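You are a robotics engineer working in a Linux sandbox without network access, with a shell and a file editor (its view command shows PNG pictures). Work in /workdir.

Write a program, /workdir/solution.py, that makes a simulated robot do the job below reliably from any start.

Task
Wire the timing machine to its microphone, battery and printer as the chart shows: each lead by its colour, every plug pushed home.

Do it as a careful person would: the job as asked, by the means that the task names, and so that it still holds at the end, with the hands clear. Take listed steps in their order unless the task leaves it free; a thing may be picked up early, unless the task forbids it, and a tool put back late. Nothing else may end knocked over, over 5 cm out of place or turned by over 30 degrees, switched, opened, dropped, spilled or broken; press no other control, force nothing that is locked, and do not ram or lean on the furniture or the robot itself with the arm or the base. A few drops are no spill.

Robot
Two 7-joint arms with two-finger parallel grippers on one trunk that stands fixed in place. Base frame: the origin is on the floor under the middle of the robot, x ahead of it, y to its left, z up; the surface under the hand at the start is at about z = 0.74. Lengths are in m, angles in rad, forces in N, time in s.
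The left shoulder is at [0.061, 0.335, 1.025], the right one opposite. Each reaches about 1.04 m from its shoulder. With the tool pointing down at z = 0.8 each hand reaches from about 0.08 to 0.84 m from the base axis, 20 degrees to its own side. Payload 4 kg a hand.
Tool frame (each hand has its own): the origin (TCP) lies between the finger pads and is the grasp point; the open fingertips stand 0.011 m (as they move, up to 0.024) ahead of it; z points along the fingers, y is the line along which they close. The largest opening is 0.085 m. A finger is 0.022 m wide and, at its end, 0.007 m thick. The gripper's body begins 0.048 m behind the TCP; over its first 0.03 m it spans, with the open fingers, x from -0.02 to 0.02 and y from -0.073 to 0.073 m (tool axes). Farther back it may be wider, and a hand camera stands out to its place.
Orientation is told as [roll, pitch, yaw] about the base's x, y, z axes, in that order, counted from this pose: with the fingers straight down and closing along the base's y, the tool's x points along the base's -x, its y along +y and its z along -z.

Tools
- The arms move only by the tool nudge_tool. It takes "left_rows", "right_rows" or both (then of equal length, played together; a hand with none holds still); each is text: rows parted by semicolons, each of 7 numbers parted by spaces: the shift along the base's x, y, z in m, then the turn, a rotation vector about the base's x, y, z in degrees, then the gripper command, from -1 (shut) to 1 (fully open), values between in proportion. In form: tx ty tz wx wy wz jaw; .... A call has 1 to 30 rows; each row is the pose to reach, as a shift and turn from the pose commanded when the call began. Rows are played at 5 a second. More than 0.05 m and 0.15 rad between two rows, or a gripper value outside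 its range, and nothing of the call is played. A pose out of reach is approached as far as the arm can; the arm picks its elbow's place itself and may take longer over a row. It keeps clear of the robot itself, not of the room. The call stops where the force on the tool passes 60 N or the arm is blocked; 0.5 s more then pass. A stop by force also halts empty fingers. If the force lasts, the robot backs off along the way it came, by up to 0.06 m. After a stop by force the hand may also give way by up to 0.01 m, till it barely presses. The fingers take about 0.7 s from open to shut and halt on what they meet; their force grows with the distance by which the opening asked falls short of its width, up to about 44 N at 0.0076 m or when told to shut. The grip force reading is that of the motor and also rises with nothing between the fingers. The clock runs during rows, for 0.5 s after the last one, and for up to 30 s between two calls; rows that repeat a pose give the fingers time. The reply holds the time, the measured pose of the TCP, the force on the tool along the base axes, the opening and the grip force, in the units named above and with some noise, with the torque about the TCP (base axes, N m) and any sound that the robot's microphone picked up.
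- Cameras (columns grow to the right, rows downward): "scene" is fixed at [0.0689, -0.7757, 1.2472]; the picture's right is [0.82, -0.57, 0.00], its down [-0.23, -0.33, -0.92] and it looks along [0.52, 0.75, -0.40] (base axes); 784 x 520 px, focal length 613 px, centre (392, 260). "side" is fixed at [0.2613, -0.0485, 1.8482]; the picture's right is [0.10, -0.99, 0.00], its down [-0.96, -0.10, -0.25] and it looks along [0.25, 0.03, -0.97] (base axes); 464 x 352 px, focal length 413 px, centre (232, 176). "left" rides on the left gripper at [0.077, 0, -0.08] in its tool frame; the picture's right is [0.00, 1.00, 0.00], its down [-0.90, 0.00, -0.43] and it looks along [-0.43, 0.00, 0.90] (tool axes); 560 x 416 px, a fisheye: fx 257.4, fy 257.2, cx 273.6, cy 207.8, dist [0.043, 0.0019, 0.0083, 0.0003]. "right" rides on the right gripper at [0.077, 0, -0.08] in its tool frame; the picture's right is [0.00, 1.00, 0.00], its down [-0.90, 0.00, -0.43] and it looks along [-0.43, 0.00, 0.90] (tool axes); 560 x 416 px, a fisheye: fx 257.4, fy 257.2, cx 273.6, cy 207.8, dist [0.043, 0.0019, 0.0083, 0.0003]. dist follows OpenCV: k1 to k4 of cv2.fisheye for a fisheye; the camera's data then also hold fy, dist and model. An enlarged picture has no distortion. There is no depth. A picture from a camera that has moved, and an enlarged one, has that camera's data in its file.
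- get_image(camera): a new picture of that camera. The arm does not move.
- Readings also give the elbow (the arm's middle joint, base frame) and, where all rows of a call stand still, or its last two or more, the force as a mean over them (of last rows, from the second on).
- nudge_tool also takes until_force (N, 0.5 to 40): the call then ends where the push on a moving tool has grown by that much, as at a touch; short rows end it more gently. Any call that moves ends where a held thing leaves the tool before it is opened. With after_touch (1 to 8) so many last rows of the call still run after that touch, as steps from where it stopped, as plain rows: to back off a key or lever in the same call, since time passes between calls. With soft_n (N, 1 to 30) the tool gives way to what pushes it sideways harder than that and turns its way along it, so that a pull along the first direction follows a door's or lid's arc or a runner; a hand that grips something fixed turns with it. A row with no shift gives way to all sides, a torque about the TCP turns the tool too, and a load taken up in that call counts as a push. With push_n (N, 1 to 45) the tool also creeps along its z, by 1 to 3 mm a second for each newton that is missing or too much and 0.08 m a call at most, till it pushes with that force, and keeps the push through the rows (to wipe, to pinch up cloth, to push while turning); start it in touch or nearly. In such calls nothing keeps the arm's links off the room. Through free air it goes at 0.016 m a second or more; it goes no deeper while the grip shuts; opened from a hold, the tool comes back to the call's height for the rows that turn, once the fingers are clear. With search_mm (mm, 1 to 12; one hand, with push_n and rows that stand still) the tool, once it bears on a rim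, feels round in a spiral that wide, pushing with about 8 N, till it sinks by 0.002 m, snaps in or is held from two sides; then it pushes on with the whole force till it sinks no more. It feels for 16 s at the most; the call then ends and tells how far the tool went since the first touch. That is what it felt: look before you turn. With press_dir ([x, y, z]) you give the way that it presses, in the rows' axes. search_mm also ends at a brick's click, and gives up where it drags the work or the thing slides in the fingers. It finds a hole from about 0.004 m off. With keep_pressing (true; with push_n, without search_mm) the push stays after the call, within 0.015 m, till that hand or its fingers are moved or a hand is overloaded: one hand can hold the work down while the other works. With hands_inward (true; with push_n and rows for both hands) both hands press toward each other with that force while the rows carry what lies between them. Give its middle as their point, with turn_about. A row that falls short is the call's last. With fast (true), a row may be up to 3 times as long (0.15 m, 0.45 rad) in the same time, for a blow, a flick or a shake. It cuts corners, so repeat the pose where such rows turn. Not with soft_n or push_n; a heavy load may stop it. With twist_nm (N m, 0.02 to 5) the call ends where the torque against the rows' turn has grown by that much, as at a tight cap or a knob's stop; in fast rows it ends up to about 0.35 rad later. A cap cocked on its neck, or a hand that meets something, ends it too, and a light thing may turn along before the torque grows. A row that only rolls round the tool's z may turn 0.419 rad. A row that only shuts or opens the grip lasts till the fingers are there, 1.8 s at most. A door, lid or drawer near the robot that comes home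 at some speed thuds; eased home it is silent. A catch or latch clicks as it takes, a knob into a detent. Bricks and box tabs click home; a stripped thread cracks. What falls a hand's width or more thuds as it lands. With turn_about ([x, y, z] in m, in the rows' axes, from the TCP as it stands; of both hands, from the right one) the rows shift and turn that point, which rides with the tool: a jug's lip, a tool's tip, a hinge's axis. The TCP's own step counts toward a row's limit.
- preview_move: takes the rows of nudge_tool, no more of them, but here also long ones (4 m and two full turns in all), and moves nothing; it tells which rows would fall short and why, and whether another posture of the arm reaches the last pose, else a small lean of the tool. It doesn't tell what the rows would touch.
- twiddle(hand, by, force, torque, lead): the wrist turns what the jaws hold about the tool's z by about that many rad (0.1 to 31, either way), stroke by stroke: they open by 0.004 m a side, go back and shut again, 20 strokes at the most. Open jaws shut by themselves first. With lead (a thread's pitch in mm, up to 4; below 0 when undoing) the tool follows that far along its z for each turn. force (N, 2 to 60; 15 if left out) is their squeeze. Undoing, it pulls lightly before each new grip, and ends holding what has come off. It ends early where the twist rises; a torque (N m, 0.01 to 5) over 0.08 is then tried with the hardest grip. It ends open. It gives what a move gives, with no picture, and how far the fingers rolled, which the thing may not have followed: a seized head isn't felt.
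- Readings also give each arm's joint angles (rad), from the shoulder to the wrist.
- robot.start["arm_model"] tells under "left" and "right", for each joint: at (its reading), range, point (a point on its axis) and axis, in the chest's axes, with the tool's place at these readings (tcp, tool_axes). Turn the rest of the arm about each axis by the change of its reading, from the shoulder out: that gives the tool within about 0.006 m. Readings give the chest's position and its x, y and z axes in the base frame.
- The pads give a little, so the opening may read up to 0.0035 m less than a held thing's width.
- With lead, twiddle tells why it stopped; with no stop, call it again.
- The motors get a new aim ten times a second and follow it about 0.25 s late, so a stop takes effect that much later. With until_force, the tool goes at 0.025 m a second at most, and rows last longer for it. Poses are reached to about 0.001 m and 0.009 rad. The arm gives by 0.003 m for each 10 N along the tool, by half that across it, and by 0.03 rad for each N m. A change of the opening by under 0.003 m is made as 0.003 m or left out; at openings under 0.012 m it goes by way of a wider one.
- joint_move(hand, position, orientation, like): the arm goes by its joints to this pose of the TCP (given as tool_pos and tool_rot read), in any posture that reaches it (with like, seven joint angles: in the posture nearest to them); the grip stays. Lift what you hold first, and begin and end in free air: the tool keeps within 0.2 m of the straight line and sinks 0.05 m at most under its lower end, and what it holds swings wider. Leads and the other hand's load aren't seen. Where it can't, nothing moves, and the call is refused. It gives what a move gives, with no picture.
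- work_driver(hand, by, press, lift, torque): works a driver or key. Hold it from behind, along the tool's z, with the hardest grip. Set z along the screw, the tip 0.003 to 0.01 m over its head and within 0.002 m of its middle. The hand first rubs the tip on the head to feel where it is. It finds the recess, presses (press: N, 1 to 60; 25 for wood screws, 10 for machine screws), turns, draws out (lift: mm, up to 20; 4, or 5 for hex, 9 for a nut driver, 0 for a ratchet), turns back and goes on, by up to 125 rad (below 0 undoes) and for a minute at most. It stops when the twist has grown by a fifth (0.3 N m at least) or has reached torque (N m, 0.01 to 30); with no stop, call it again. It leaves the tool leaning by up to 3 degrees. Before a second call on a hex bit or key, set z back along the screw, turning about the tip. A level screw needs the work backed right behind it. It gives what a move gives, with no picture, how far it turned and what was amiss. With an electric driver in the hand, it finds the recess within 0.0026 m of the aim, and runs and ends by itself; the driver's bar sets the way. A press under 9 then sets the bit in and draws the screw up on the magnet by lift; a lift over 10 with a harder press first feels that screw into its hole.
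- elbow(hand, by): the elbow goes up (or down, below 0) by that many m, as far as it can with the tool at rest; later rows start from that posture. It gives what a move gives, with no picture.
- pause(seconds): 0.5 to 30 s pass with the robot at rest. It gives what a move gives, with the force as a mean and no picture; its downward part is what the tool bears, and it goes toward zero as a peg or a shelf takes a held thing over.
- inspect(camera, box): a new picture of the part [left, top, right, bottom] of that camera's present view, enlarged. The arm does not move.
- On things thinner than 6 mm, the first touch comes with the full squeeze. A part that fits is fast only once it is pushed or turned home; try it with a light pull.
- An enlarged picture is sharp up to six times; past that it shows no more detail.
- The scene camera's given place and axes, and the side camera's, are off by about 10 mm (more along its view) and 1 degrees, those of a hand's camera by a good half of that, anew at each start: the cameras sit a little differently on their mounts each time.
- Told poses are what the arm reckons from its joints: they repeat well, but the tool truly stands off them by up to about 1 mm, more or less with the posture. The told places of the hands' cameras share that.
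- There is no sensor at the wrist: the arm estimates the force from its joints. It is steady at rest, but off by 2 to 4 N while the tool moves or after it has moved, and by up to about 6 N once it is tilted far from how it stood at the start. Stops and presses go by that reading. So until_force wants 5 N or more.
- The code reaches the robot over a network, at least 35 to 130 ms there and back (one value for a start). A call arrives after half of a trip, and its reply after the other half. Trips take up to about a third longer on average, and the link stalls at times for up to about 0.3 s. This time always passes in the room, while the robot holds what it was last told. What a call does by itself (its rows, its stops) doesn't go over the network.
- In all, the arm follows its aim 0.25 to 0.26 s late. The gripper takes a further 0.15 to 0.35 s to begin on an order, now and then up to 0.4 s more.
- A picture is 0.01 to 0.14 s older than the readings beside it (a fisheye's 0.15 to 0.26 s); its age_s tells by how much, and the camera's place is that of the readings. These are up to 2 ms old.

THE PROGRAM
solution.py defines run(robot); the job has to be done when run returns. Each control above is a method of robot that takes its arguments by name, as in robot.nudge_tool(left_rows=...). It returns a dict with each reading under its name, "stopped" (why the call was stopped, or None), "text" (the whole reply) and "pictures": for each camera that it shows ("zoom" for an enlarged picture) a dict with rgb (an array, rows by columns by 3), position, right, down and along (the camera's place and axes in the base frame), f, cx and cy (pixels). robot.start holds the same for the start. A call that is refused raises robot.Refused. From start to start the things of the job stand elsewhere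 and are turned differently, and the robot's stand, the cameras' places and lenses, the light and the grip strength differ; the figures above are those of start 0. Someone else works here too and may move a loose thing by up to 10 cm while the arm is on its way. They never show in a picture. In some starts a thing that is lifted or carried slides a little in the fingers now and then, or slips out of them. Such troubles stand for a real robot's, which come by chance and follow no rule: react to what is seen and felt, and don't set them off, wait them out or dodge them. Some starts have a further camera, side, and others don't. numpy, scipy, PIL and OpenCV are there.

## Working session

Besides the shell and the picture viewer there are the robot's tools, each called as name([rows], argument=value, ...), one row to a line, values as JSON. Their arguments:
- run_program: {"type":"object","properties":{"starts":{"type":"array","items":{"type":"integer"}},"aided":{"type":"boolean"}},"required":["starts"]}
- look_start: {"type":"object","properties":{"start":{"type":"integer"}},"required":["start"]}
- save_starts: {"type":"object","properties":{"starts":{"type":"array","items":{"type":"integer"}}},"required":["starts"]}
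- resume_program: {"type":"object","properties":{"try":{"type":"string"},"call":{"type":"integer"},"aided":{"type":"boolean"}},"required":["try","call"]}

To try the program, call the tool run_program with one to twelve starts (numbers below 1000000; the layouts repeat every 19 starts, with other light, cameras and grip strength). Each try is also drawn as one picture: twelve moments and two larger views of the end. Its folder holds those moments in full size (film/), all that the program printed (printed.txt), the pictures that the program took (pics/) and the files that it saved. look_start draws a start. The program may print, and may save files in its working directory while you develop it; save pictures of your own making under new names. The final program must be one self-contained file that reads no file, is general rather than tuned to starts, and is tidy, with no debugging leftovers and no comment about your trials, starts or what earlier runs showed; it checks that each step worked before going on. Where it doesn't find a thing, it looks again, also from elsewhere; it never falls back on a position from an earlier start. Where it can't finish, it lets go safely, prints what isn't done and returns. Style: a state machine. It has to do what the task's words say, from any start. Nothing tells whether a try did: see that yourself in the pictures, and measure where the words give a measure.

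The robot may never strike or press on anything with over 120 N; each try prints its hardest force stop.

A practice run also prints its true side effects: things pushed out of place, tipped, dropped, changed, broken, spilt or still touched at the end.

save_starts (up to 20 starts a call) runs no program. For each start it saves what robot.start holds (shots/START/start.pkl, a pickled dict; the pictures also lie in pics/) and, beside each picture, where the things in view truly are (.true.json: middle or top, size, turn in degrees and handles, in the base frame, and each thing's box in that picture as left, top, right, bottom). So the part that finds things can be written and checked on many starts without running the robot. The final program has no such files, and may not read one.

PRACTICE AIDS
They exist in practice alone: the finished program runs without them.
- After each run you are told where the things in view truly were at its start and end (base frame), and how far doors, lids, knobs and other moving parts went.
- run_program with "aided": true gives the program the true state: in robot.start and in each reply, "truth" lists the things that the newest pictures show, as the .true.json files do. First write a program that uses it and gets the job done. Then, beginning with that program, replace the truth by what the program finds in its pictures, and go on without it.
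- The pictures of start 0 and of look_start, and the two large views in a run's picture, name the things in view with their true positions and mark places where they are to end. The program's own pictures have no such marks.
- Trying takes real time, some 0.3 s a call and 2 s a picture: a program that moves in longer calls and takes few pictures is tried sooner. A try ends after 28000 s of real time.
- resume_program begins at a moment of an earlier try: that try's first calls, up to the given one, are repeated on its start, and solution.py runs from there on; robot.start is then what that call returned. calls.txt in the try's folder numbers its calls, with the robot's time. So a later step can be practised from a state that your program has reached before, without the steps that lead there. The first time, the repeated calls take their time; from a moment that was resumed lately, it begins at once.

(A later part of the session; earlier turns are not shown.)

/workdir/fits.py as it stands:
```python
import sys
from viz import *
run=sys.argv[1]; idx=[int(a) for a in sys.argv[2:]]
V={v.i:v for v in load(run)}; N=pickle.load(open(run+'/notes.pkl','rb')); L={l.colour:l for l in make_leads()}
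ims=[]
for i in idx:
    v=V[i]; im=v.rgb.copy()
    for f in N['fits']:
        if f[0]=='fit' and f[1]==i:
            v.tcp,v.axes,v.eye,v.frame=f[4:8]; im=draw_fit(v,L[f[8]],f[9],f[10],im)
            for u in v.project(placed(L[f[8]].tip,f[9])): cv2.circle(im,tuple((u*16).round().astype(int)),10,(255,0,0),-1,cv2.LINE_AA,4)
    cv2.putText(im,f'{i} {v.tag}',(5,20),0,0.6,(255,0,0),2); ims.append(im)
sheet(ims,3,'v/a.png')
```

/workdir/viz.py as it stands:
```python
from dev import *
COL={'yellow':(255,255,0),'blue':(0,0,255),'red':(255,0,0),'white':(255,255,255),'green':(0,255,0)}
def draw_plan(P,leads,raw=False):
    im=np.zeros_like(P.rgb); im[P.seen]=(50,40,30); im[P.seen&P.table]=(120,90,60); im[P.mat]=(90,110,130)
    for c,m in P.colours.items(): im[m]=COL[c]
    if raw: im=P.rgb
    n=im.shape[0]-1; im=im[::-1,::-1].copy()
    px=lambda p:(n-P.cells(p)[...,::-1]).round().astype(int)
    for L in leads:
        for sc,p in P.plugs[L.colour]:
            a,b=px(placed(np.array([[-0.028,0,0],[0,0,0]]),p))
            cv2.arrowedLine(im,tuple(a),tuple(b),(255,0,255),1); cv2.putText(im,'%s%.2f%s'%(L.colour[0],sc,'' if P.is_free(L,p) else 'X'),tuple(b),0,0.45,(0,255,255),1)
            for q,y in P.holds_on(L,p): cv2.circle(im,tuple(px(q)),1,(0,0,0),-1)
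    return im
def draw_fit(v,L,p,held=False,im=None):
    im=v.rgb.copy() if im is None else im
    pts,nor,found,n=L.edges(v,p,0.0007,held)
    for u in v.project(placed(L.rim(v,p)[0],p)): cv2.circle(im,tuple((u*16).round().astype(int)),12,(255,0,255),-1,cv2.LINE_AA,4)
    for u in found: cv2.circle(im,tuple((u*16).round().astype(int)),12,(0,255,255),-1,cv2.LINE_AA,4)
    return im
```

run_program(starts=[40,23,24,25,27,30,31,32,34,35,28,36])

```text
start 40: the program ran to its end; ended at 1067 s after 673 calls; force stops 0; side effects: none; picture: runs/020_start40/film.png
truly, at the start (base frame, m): yellow lead middle [0.265, 0.433, 0.743]; yellow plug middle [0.378, 0.461, 0.746], turned -98.0 degrees; yellow plug middle [0.367, 0.377, 0.746], turned -98.0 degrees; blue lead middle [0.27, 0.236, 0.743]; blue plug middle [0.375, 0.279, 0.746], turned -90.0 degrees; blue plug middle [0.376, 0.195, 0.746], turned -90.0 degrees; red lead middle [0.292, 0.126, 0.744]; red plug middle [0.402, 0.152, 0.746], turned -98.0 degrees; red plug middle [0.39, 0.069, 0.746], turned -98.0 degrees; white lead middle [0.273, 0.076, 0.743]; white plug middle [0.38, 0.111, 0.745], turned -94.0 degrees; white plug middle [0.374, 0.027, 0.745], turned -94.0 degrees; green lead middle [0.26, -0.133, 0.743]; green plug middle [0.364, -0.091, 0.746], turned -90.0 degrees; green plug middle [0.364, -0.175, 0.746], turned -90.0 degrees; microphone stand middle [0.546, 0.37, 0.797], turned -94.0 degrees
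truly, at the end (base frame, m): yellow lead middle [0.382, 0.336, 0.764]; yellow plug middle [0.488, 0.4, 0.78], turned -94.0 degrees; yellow plug middle [0.482, 0.264, 0.78], turned -90.0 degrees; blue lead middle [0.374, 0.284, 0.76]; blue plug middle [0.476, 0.349, 0.78], turned -93.0 degrees; blue plug middle [0.473, 0.214, 0.78], turned -91.0 degrees; red lead middle [0.376, 0.097, 0.761]; red plug middle [0.472, 0.164, 0.78], turned -90.0 degrees; red plug middle [0.479, 0.029, 0.78], turned -95.0 degrees; white lead middle [0.378, 0.005, 0.763]; white plug middle [0.472, 0.113, 0.78], turned -88.0 degrees; white plug middle [0.457, -0.121, 0.78], turned -105.0 degrees; green lead middle [0.363, -0.079, 0.76]; green plug middle [0.474, -0.023, 0.78], turned -95.0 degrees; green plug middle [0.444, -0.172, 0.78], turned -104.0 degrees; microphone stand middle [0.546, 0.371, 0.797], turned -94.0 degrees
All ten plugs are home.

start 23: the program ran to its end; ended at 1122 s after 672 calls; force stops 0; side effects: none; picture: runs/020_start23/film.png
truly, at the start (base frame, m): yellow lead middle [0.383, 0.347, 0.743]; yellow plug middle [0.488, 0.396, 0.746], turned -86.0 degrees; yellow plug middle [0.493, 0.312, 0.746], turned -86.0 degrees; blue lead middle [0.406, 0.211, 0.743]; blue plug middle [0.512, 0.253, 0.746], turned -90.0 degrees; blue plug middle [0.512, 0.169, 0.746], turned -90.0 degrees; red lead middle [0.337, 0.167, 0.744]; red plug middle [0.445, 0.198, 0.746], turned -95.0 degrees; red plug middle [0.437, 0.114, 0.746], turned -96.0 degrees; white lead middle [0.403, -0.101, 0.743]; white plug middle [0.476, -0.076, 0.745], turned -63.0 degrees; white plug middle [0.513, -0.151, 0.745], turned -63.0 degrees; green lead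 middle [0.309, -0.139, 0.742]; green plug middle [0.421, -0.134, 0.746], turned -110.0 degrees; green plug middle [0.393, -0.213, 0.746], turned -110.0 degrees; microphone stand middle [0.621, 0.333, 0.797], turned -87.0 degrees
truly, at the end (base frame, m): yellow lead middle [0.454, 0.286, 0.764]; yellow plug middle [0.56, 0.356, 0.78], turned -87.0 degrees; yellow plug middle [0.555, 0.214, 0.78], turned -91.0 degrees; blue lead middle [0.449, 0.235, 0.76]; blue plug middle [0.554, 0.304, 0.78], turned -87.0 degrees; blue plug middle [0.545, 0.164, 0.78], turned -92.0 degrees; red lead middle [0.448, 0.047, 0.76]; red plug middle [0.542, 0.113, 0.78], turned -91.0 degrees; red plug middle [0.553, -0.014, 0.78], turned -91.0 degrees; white lead middle [0.472, -0.044, 0.766]; white plug middle [0.541, 0.063, 0.78], turned -90.0 degrees; white plug middle [0.559, -0.168, 0.78], turned -83.0 degrees; green lead middle [0.463, -0.15, 0.761]; green plug middle [0.553, -0.067, 0.78], turned -90.0 degrees; green plug middle [0.566, -0.22, 0.78], turned -82.0 degrees; microphone stand middle [0.621, 0.333, 0.797], turned -87.0 degrees
All ten plugs are home.

start 24: the program ran to its end; ended at 1002 s after 621 calls; force stops 0; side effects: none; picture: runs/020_start24/film.png
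truly, at the start (base frame, m): yellow lead middle [0.43, 0.382, 0.743]; yellow plug middle [0.546, 0.383, 0.746], turned -111.0 degrees; yellow plug middle [0.516, 0.304, 0.747], turned -111.0 degrees; blue lead middle [0.486, 0.287, 0.743]; blue plug middle [0.594, 0.325, 0.746], turned -92.0 degrees; blue plug middle [0.59, 0.241, 0.746], turned -92.0 degrees; red lead middle [0.402, 0.186, 0.743]; red plug middle [0.511, 0.213, 0.746], turned -98.0 degrees; red plug middle [0.5, 0.129, 0.746], turned -98.0 degrees; white lead middle [0.405, -0.005, 0.743]; white plug middle [0.499, 0.055, 0.745], turned -80.0 degrees; white plug middle [0.514, -0.027, 0.745], turned -80.0 degrees; green lead middle [0.483, -0.309, 0.743]; green plug middle [0.547, -0.216, 0.746], turned -57.0 degrees; green plug middle [0.593, -0.286, 0.746], turned -57.0 degrees; battery pack middle [0.681, -0.053, 0.775], turned -92.0 degrees
truly, at the end (base frame, m): yellow lead middle [0.542, 0.278, 0.764]; yellow plug middle [0.641, 0.346, 0.78], turned -87.0 degrees; yellow plug middle [0.651, 0.213, 0.78], turned -95.0 degrees; blue lead middle [0.535, 0.23, 0.76]; blue plug middle [0.634, 0.294, 0.78], turned -87.0 degrees; blue plug middle [0.639, 0.164, 0.78], turned -95.0 degrees; red lead middle [0.522, 0.055, 0.761]; red plug middle [0.633, 0.113, 0.78], turned -94.0 degrees; red plug middle [0.608, -0.024, 0.78], turned -92.0 degrees; white lead middle [0.541, -0.053, 0.762]; white plug middle [0.629, 0.063, 0.78], turned -92.0 degrees; white plug middle [0.619, -0.173, 0.78], turned -87.0 degrees; green lead middle [0.517, -0.156, 0.76]; green plug middle [0.606, -0.076, 0.78], turned -91.0 degrees; green plug middle [0.624, -0.224, 0.78], turned -86.0 degrees; black seal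 ring middle [0.66, -0.651, 0.758], turned -90.0 degrees
All ten plugs are home.

start 25: the program ran to its end; ended at 1120 s after 668 calls; force stops 0; side effects: none; picture: runs/020_start25/film.png
truly, at the start (base frame, m): yellow lead middle [0.312, 0.16, 0.743]; yellow plug middle [0.403, 0.233, 0.746], turned -73.0 degrees; yellow plug middle [0.427, 0.152, 0.746], turned -73.0 degrees; blue lead middle [0.383, 0.022, 0.743]; blue plug middle [0.475, 0.09, 0.746], turned -75.0 degrees; blue plug middle [0.496, 0.009, 0.746], turned -75.0 degrees; red lead middle [0.37, -0.048, 0.748]; red plug middle [0.482, -0.036, 0.746], turned -110.0 degrees; red plug middle [0.454, -0.115, 0.746], turned -110.0 degrees; white lead middle [0.263, -0.061, 0.742]; white plug middle [0.371, -0.092, 0.745], turned -128.0 degrees; white plug middle [0.319, -0.158, 0.745], turned -128.0 degrees; green lead middle [0.343, -0.412, 0.743]; green plug middle [0.398, -0.314, 0.746], turned -51.0 degrees; green plug middle [0.45, -0.38, 0.746], turned -51.0 degrees; strip printer middle [0.61, -0.341, 0.787], turned -89.0 degrees
truly, at the end (base frame, m): yellow lead middle [0.446, 0.134, 0.761]; yellow plug middle [0.526, 0.211, 0.78], turned -88.0 degrees; yellow plug middle [0.569, 0.071, 0.78], turned -99.0 degrees; blue lead middle [0.437, 0.084, 0.761]; blue plug middle [0.519, 0.159, 0.78], turned -88.0 degrees; blue plug middle [0.553, 0.023, 0.78], turned -98.0 degrees; red lead middle [0.433, -0.089, 0.762]; red plug middle [0.544, -0.026, 0.78], turned -98.0 degrees; red plug middle [0.516, -0.168, 0.78], turned -96.0 degrees; white lead middle [0.453, -0.192, 0.771]; white plug middle [0.536, -0.076, 0.78], turned -98.0 degrees; white plug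 middle [0.535, -0.316, 0.78], turned -90.0 degrees; green lead middle [0.427, -0.298, 0.761]; green plug middle [0.511, -0.22, 0.78], turned -95.0 degrees; green plug middle [0.537, -0.368, 0.78], turned -89.0 degrees; strip printer middle [0.611, -0.341, 0.787], turned -89.0 degrees
All ten plugs are home.

start 27: the program ran to its end; ended at 1119 s after 727 calls; force stops 0; side effects: none; picture: runs/020_start27/film.png
truly, at the start (base frame, m): yellow lead middle [0.346, 0.166, 0.743]; yellow plug middle [0.45, 0.216, 0.746], turned -86.0 degrees; yellow plug middle [0.457, 0.132, 0.746], turned -86.0 degrees; blue lead middle [0.325, 0.03, 0.743]; blue plug middle [0.431, 0.071, 0.746], turned -90.0 degrees; blue plug middle [0.43, -0.013, 0.746], turned -90.0 degrees; red lead middle [0.333, -0.137, 0.743]; red plug middle [0.413, -0.058, 0.746], turned -67.0 degrees; red plug middle [0.445, -0.135, 0.746], turned -67.0 degrees; white lead middle [0.342, -0.253, 0.746]; white plug middle [0.439, -0.2, 0.745], turned -85.0 degrees; white plug middle [0.447, -0.283, 0.745], turned -85.0 degrees; green lead middle [0.231, -0.268, 0.74]; green plug middle [0.328, -0.213, 0.746], turned -83.0 degrees; green plug middle [0.339, -0.296, 0.746], turned -83.0 degrees; strip printer middle [0.607, -0.335, 0.787], turned -95.0 degrees
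truly, at the end (base frame, m): yellow lead middle [0.419, 0.137, 0.761]; yellow plug middle [0.518, 0.207, 0.78], turned -82.0 degrees; yellow plug middle [0.526, 0.077, 0.78], turned -93.0 degrees; blue lead middle [0.414, 0.089, 0.761]; blue plug middle [0.517, 0.155, 0.78], turned -83.0 degrees; blue plug middle [0.515, 0.027, 0.78], turned -93.0 degrees; red lead middle [0.415, -0.095, 0.761]; red plug middle [0.51, -0.023, 0.78], turned -92.0 degrees; red plug middle [0.517, -0.168, 0.78], turned -93.0 degrees; white lead middle [0.436, -0.189, 0.766]; white plug middle [0.508, -0.073, 0.78], turned -91.0 degrees; white plug middle [0.535, -0.303, 0.78], turned -96.0 degrees; green lead middle [0.424, -0.29, 0.761]; green plug middle [0.515, -0.22, 0.78], turned -92.0 degrees; green plug middle [0.531, -0.356, 0.78], turned -95.0 degrees; strip printer middle [0.607, -0.335, 0.787], turned -94.0 degrees
All ten plugs are home.

start 30: the program ran to its end; ended at 1335 s after 857 calls; force stops 0; side effects: none; picture: runs/020_start30/film.png
truly, at the start (base frame, m): yellow lead middle [0.351, 0.3, 0.743]; yellow plug middle [0.434, 0.381, 0.746], turned -67.0 degrees; yellow plug middle [0.467, 0.304, 0.746], turned -67.0 degrees; blue lead middle [0.349, 0.158, 0.743]; blue plug middle [0.463, 0.157, 0.746], turned -112.0 degrees; blue plug middle [0.431, 0.079, 0.746], turned -112.0 degrees; red lead middle [0.396, 0.096, 0.744]; red plug middle [0.508, 0.106, 0.746], turned -107.0 degrees; red plug middle [0.483, 0.025, 0.746], turned -107.0 degrees; white lead middle [0.37, -0.111, 0.744]; white plug middle [0.445, -0.028, 0.745], turned -64.0 degrees; white plug middle [0.482, -0.103, 0.745], turned -64.0 degrees; green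 lead middle [0.315, -0.2, 0.743]; green plug middle [0.421, -0.164, 0.746], turned -95.0 degrees; green plug middle [0.417, -0.247, 0.746], turned -94.0 degrees; timing machine middle [0.612, 0.132, 0.811], turned -95.0 degrees
truly, at the end (base frame, m): yellow lead middle [0.476, 0.298, 0.761]; yellow plug middle [0.599, 0.354, 0.78], turned -94.0 degrees; yellow plug middle [0.553, 0.211, 0.78], turned -94.0 degrees; blue lead middle [0.466, 0.247, 0.763]; blue plug middle [0.587, 0.303, 0.78], turned -93.0 degrees; blue plug middle [0.54, 0.162, 0.78], turned -95.0 degrees; red lead middle [0.452, 0.043, 0.761]; red plug middle [0.536, 0.111, 0.78], turned -93.0 degrees; red plug middle [0.562, -0.024, 0.78], turned -91.0 degrees; white lead middle [0.473, -0.061, 0.766]; white plug middle [0.533, 0.061, 0.78], turned -92.0 degrees; white plug middle [0.579, -0.175, 0.78], turned -97.0 degrees; green lead middle [0.473, -0.142, 0.761]; green plug middle [0.562, -0.076, 0.78], turned -91.0 degrees; green plug middle [0.574, -0.227, 0.78], turned -96.0 degrees; black seal ring middle [0.61, -0.651, 0.758], turned -90.0 degrees
All ten plugs are home.

start 31: the program ran to its end; ended at 1695 s after 1072 calls; force stops 0; side effects: none; picture: runs/020_start31/film.png
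truly, at the start (base frame, m): yellow lead middle [0.372, 0.36, 0.743]; yellow plug middle [0.488, 0.367, 0.746], turned -108.0 degrees; yellow plug middle [0.462, 0.287, 0.746], turned -108.0 degrees; blue lead middle [0.361, 0.176, 0.743]; blue plug middle [0.475, 0.18, 0.746], turned -110.0 degrees; blue plug middle [0.447, 0.101, 0.746], turned -110.0 degrees; red lead middle [0.407, 0.079, 0.744]; red plug middle [0.515, 0.075, 0.746], turned -112.0 degrees; red plug middle [0.484, -0.003, 0.746], turned -112.0 degrees; white lead middle [0.302, 0.005, 0.742]; white plug middle [0.414, 0.003, 0.745], turned -113.0 degrees; white plug middle [0.381, -0.074, 0.745], turned -113.0 degrees; green lead middle [0.333, -0.243, 0.743]; green plug middle [0.445, -0.231, 0.746], turned -106.0 degrees; green plug middle [0.422, -0.311, 0.746], turned -106.0 degrees; strip printer middle [0.614, -0.227, 0.787], turned -92.0 degrees
truly, at the end (base frame, m): yellow lead middle [0.487, 0.252, 0.763]; yellow plug middle [0.606, 0.314, 0.78], turned -90.0 degrees; yellow plug middle [0.57, 0.175, 0.78], turned -88.0 degrees; blue lead middle [0.483, 0.201, 0.759]; blue plug middle [0.597, 0.262, 0.78], turned -89.0 degrees; blue plug middle [0.564, 0.124, 0.78], turned -87.0 degrees; red lead middle [0.461, 0.008, 0.76]; red plug middle [0.565, 0.074, 0.78], turned -87.0 degrees; red plug middle [0.551, -0.071, 0.779], turned -90.0 degrees; white lead middle [0.467, -0.083, 0.766]; white plug middle [0.567, 0.024, 0.78], turned -87.0 degrees; white plug middle [0.544, -0.199, 0.78], turned -93.0 degrees; green lead middle [0.447, -0.184, 0.76]; green plug middle [0.552, -0.123, 0.78], turned -89.0 degrees; green plug middle [0.542, -0.25, 0.78], turned -93.0 degrees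; microphone stand middle [0.666, 0.288, 0.797], turned -90.0 degrees
All ten plugs are home.

start 32: the program ran to its end; ended at 1062 s after 667 calls; force stops 0; side effects: none; picture: runs/020_start32/film.png
truly, at the start (base frame, m): yellow lead middle [0.396, 0.37, 0.743]; yellow plug middle [0.511, 0.355, 0.746], turned -119.0 degrees; yellow plug middle [0.471, 0.281, 0.746], turned -119.0 degrees; blue lead middle [0.439, 0.26, 0.743]; blue plug middle [0.553, 0.262, 0.746], turned -111.0 degrees; blue plug middle [0.523, 0.183, 0.746], turned -111.0 degrees; red lead middle [0.472, 0.051, 0.743]; red plug middle [0.575, 0.096, 0.746], turned -88.0 degrees; red plug middle [0.578, 0.013, 0.746], turned -88.0 degrees; white lead middle [0.474, -0.109, 0.743]; white plug middle [0.558, -0.036, 0.745], turned -71.0 degrees; white plug middle [0.585, -0.115, 0.745], turned -71.0 degrees; green lead middle [0.472, -0.228, 0.743]; green plug middle [0.564, -0.163, 0.746], turned -77.0 degrees; green plug middle [0.583, -0.245, 0.746], turned -77.0 degrees; strip printer middle [0.707, -0.195, 0.787], turned -91.0 degrees
truly, at the end (base frame, m): yellow lead middle [0.519, 0.277, 0.764]; yellow plug middle [0.621, 0.358, 0.78], turned -90.0 degrees; yellow plug middle [0.618, 0.208, 0.78], turned -80.0 degrees; blue lead middle [0.517, 0.226, 0.76]; blue plug middle [0.612, 0.306, 0.78], turned -90.0 degrees; blue plug middle [0.619, 0.158, 0.78], turned -81.0 degrees; red lead middle [0.534, 0.043, 0.76]; red plug middle [0.627, 0.108, 0.78], turned -80.0 degrees; red plug middle [0.642, -0.015, 0.78], turned -100.0 degrees; white lead middle [0.546, -0.058, 0.763]; white plug middle [0.636, 0.059, 0.78], turned -79.0 degrees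; white plug middle [0.633, -0.168, 0.78], turned -92.0 degrees; green lead middle [0.536, -0.137, 0.761]; green plug middle [0.633, -0.067, 0.78], turned -100.0 degrees; green plug middle [0.633, -0.22, 0.78], turned -91.0 degrees; microphone stand middle [0.681, 0.332, 0.797], turned -90.0 degrees
All ten plugs are home.

start 34: the program ran to its end; ended at 91 s after 40 calls; force stops 0; side effects: none; picture: runs/020_start34/film.png
truly, at the start (base frame, m): yellow lead middle [0.368, 0.367, 0.743]; yellow plug middle [0.466, 0.428, 0.746], turned -79.0 degrees; yellow plug middle [0.482, 0.346, 0.746], turned -79.0 degrees; blue lead middle [0.379, 0.13, 0.743]; blue plug middle [0.493, 0.142, 0.746], turned -105.0 degrees; blue plug middle [0.468, 0.062, 0.746], turned -106.0 degrees; red lead middle [0.285, 0.16, 0.743]; red plug middle [0.398, 0.198, 0.746], turned -92.0 degrees; red plug middle [0.379, 0.115, 0.746], turned -88.0 degrees; white lead middle [0.239, 0.081, 0.742]; white plug middle [0.338, 0.068, 0.745], turned -125.0 degrees; white plug middle [0.322, -0.005, 0.745], turned -120.0 degrees; green lead middle [0.313, -0.259, 0.743]; green plug middle [0.382, -0.171, 0.746], turned -61.0 degrees; green plug middle [0.424, -0.244, 0.746], turned -60.0 degrees; battery pack middle [0.597, -0.049, 0.775], turned -85.0 degrees
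truly, at the end (base frame, m): yellow lead middle [0.368, 0.367, 0.743]; yellow plug middle [0.466, 0.428, 0.746], turned -79.0 degrees; yellow plug middle [0.482, 0.346, 0.746], turned -79.0 degrees; blue lead middle [0.379, 0.13, 0.743]; blue plug middle [0.493, 0.142, 0.746], turned -105.0 degrees; blue plug middle [0.468, 0.062, 0.746], turned -106.0 degrees; red lead middle [0.285, 0.16, 0.743]; red plug middle [0.398, 0.198, 0.746], turned -92.0 degrees; red plug middle [0.379, 0.115, 0.746], turned -88.0 degrees; white lead middle [0.239, 0.081, 0.742]; white plug middle [0.338, 0.068, 0.745], turned -125.0 degrees; white plug middle [0.322, -0.005, 0.745], turned -120.0 degrees; green lead middle [0.313, -0.259, 0.743]; green plug middle [0.382, -0.171, 0.746], turned -61.0 degrees; green plug middle [0.424, -0.244, 0.746], turned -60.0 degrees; microphone stand middle [0.609, 0.335, 0.797], turned -95.0 degrees
Stopped: a device was not found.
Not done: yellow lead at microphone SIGNAL; yellow lead at timing machine SIGNAL; blue lead at microphone TURN; blue lead at timing machine TURN; red lead at timing machine 12 V; red lead at battery OUT 1; white lead at timing machine DATA; white lead at printer DATA; green lead at battery OUT 2; green lead at printer 12 V.

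start 35: the program ran to its end; ended at 1032 s after 652 calls; force stops 0; side effects: none; picture: runs/020_start35/film.png
truly, at the start (base frame, m): yellow lead middle [0.491, 0.249, 0.743]; yellow plug middle [0.556, 0.345, 0.746], turned -55.0 degrees; yellow plug middle [0.604, 0.276, 0.746], turned -55.0 degrees; blue lead middle [0.472, 0.174, 0.744]; blue plug middle [0.58, 0.209, 0.747], turned -94.0 degrees; blue plug middle [0.575, 0.125, 0.746], turned -93.0 degrees; red lead middle [0.488, 0.015, 0.743]; red plug middle [0.597, 0.042, 0.746], turned -98.0 degrees; red plug middle [0.585, -0.041, 0.746], turned -98.0 degrees; white lead middle [0.487, -0.024, 0.744]; white plug middle [0.594, 0.008, 0.745], turned -96.0 degrees; white plug middle [0.586, -0.076, 0.745], turned -96.0 degrees; green lead middle [0.426, -0.184, 0.743]; green plug middle [0.527, -0.135, 0.746], turned -86.0 degrees; green plug middle [0.533, -0.219, 0.746], turned -86.0 degrees; timing machine middle [0.709, 0.086, 0.811], turned -93.0 degrees
truly, at the end (base frame, m): yellow lead middle [0.554, 0.229, 0.764]; yellow plug middle [0.661, 0.303, 0.78], turned -77.0 degrees; yellow plug middle [0.655, 0.164, 0.78], turned -93.0 degrees; blue lead middle [0.553, 0.182, 0.761]; blue plug middle [0.664, 0.25, 0.78], turned -77.0 degrees; blue plug middle [0.644, 0.115, 0.78], turned -94.0 degrees; red lead middle [0.552, -0.007, 0.761]; red plug middle [0.639, 0.065, 0.78], turned -93.0 degrees; red plug middle [0.661, -0.072, 0.78], turned -90.0 degrees; white lead middle [0.581, -0.101, 0.768]; white plug middle [0.636, 0.015, 0.78], turned -93.0 degrees; white plug middle [0.694, -0.217, 0.78], turned -109.0 degrees; green lead middle [0.571, -0.191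, 0.76]; green plug middle [0.661, -0.124, 0.78], turned -90.0 degrees; green plug middle [0.678, -0.267, 0.78], turned -108.0 degrees; microphone stand middle [0.725, 0.291, 0.797], turned -77.0 degrees
All ten plugs are home.

start 28: the program ran to its end; ended at 1140 s after 700 calls; force stops 0; side effects: none; picture: runs/020_start28/film.png
truly, at the start (base frame, m): yellow lead middle [0.469, 0.201, 0.743]; yellow plug middle [0.551, 0.284, 0.746], turned -66.0 degrees; yellow plug middle [0.584, 0.207, 0.746], turned -64.0 degrees; blue lead middle [0.453, 0.091, 0.743]; blue plug middle [0.564, 0.119, 0.746], turned -93.0 degrees; blue plug middle [0.553, 0.05, 0.746], turned -94.0 degrees; red lead middle [0.534, -0.103, 0.743]; red plug middle [0.643, -0.084, 0.746], turned -99.0 degrees; red plug middle [0.629, -0.167, 0.746], turned -105.0 degrees; white lead middle [0.538, -0.095, 0.745]; white plug middle [0.639, -0.05, 0.745], turned -89.0 degrees; white plug middle [0.643, -0.134, 0.745], turned -90.0 degrees; green lead middle [0.521, -0.289, 0.743]; green plug middle [0.634, -0.282, 0.746], turned -109.0 degrees; green plug middle [0.606, -0.362, 0.746], turned -109.0 degrees; timing machine middle [0.754, 0.036, 0.811], turned -96.0 degrees
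truly, at the end (base frame, m): yellow lead middle [0.617, 0.202, 0.761]; yellow plug middle [0.73, 0.284, 0.78], turned -77.0 degrees; yellow plug middle [0.703, 0.117, 0.78], turned -96.0 degrees; blue lead middle [0.614, 0.157, 0.762]; blue plug middle [0.734, 0.232, 0.78], turned -77.0 degrees; blue plug middle [0.69, 0.068, 0.78], turned -96.0 degrees; red lead middle [0.587, -0.072, 0.762]; red plug middle [0.683, 0.018, 0.78], turned -95.0 degrees; red plug middle [0.669, -0.124, 0.78], turned -89.0 degrees; white lead middle [0.604, -0.13, 0.767]; white plug middle [0.678, -0.032, 0.779], turned -96.0 degrees; white plug middle [0.697, -0.264, 0.78], turned -117.0 degrees; green lead middle [0.574, -0.232, 0.761]; green plug middle [0.67, -0.176, 0.78], turned -89.0 degrees; green plug middle [0.675, -0.312, 0.78], turned -116.0 degrees
All ten plugs are home.

start 36: the program ran to its end; ended at 1072 s after 684 calls; force stops 0; side effects: none; picture: runs/020_start36/film.png
truly, at the start (base frame, m): yellow lead middle [0.37, 0.229, 0.743]; yellow plug middle [0.432, 0.323, 0.746], turned -51.0 degrees; yellow plug middle [0.485, 0.258, 0.746], turned -51.0 degrees; blue lead middle [0.311, 0.142, 0.743]; blue plug middle [0.414, 0.19, 0.746], turned -80.0 degrees; blue plug middle [0.418, 0.118, 0.746], turned -83.0 degrees; red lead middle [0.345, 0.044, 0.743]; red plug middle [0.455, 0.064, 0.746], turned -100.0 degrees; red plug middle [0.438, -0.018, 0.746], turned -100.0 degrees; white lead middle [0.283, -0.144, 0.742]; white plug middle [0.368, -0.072, 0.745], turned -72.0 degrees; white plug middle [0.394, -0.152, 0.745], turned -72.0 degrees; green lead middle [0.334, -0.252, 0.743]; green plug middle [0.438, -0.208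, 0.746], turned -89.0 degrees; green plug middle [0.439, -0.292, 0.746], turned -89.0 degrees; timing machine middle [0.566, 0.094, 0.811], turned -93.0 degrees
truly, at the end (base frame, m): yellow lead middle [0.445, 0.277, 0.773]; yellow plug middle [0.563, 0.316, 0.78], turned -100.0 degrees; yellow plug middle [0.511, 0.172, 0.78], turned -93.0 degrees; blue lead middle [0.426, 0.212, 0.761]; blue plug middle [0.546, 0.266, 0.78], turned -100.0 degrees; blue plug middle [0.5, 0.123, 0.78], turned -93.0 degrees; red lead middle [0.393, 0.002, 0.761]; red plug middle [0.496, 0.073, 0.78], turned -93.0 degrees; red plug middle [0.485, -0.074, 0.78], turned -86.0 degrees; white lead middle [0.437, -0.102, 0.771]; white plug middle [0.493, 0.023, 0.78], turned -91.0 degrees; white plug middle [0.548, -0.211, 0.78], turned -94.0 degrees; green lead middle [0.422, -0.211, 0.761]; green plug middle [0.489, -0.126, 0.78], turned -85.0 degrees; green plug middle [0.546, -0.264, 0.78], turned -93.0 degrees; microphone stand middle [0.618, 0.279, 0.797], turned -100.0 degrees
All ten plugs are home.
```

```bash
cd /workdir; rm -rf src_v5; cp -r src src_v5; cut -c1-120 runs/020_start34/dbg.txt; python3 fits.py runs/020_start34 $(grep search runs/020_start34/dbg.txt | cut -d' ' -f1 | uniq | head -6)
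```

```text
0 == PREPARE None None None
6 search 0.1200 microphone 0.0000 None
6 search 0.1200 timing machine 0.9600 [0.558 0.144 0.076 0.006]
6 search 0.1200 battery 0.7400 [ 0.536 -0.055  0.073  0.002]
6 search 0.1200 printer 0.5400 [ 0.568  0.144  0.076 -0.002]
8 search 0.3000 microphone 0.0000 None
8 search 0.3000 printer 0.4700 [ 0.565  0.139  0.076 -0.   ]
12 search -0.2000 microphone 0.0000 None
12 search -0.2000 printer 0.9600 [ 0.52  -0.189 -0.299  0.002]
16 search 0.1000 microphone 0.0000 None
18 search 0.2000 microphone 0.0000 None
22 search -0.1000 microphone 0.0000 None
24 search -0.3600 microphone 0.0000 None
28 search 0.2000 microphone 0.0000 None
32 search -0.2000 microphone 0.0000 None
36 search 0.4600 microphone 0.0000 None
38 search -0.0200 microphone 0.0000 None
38 == FINISH None None None
```

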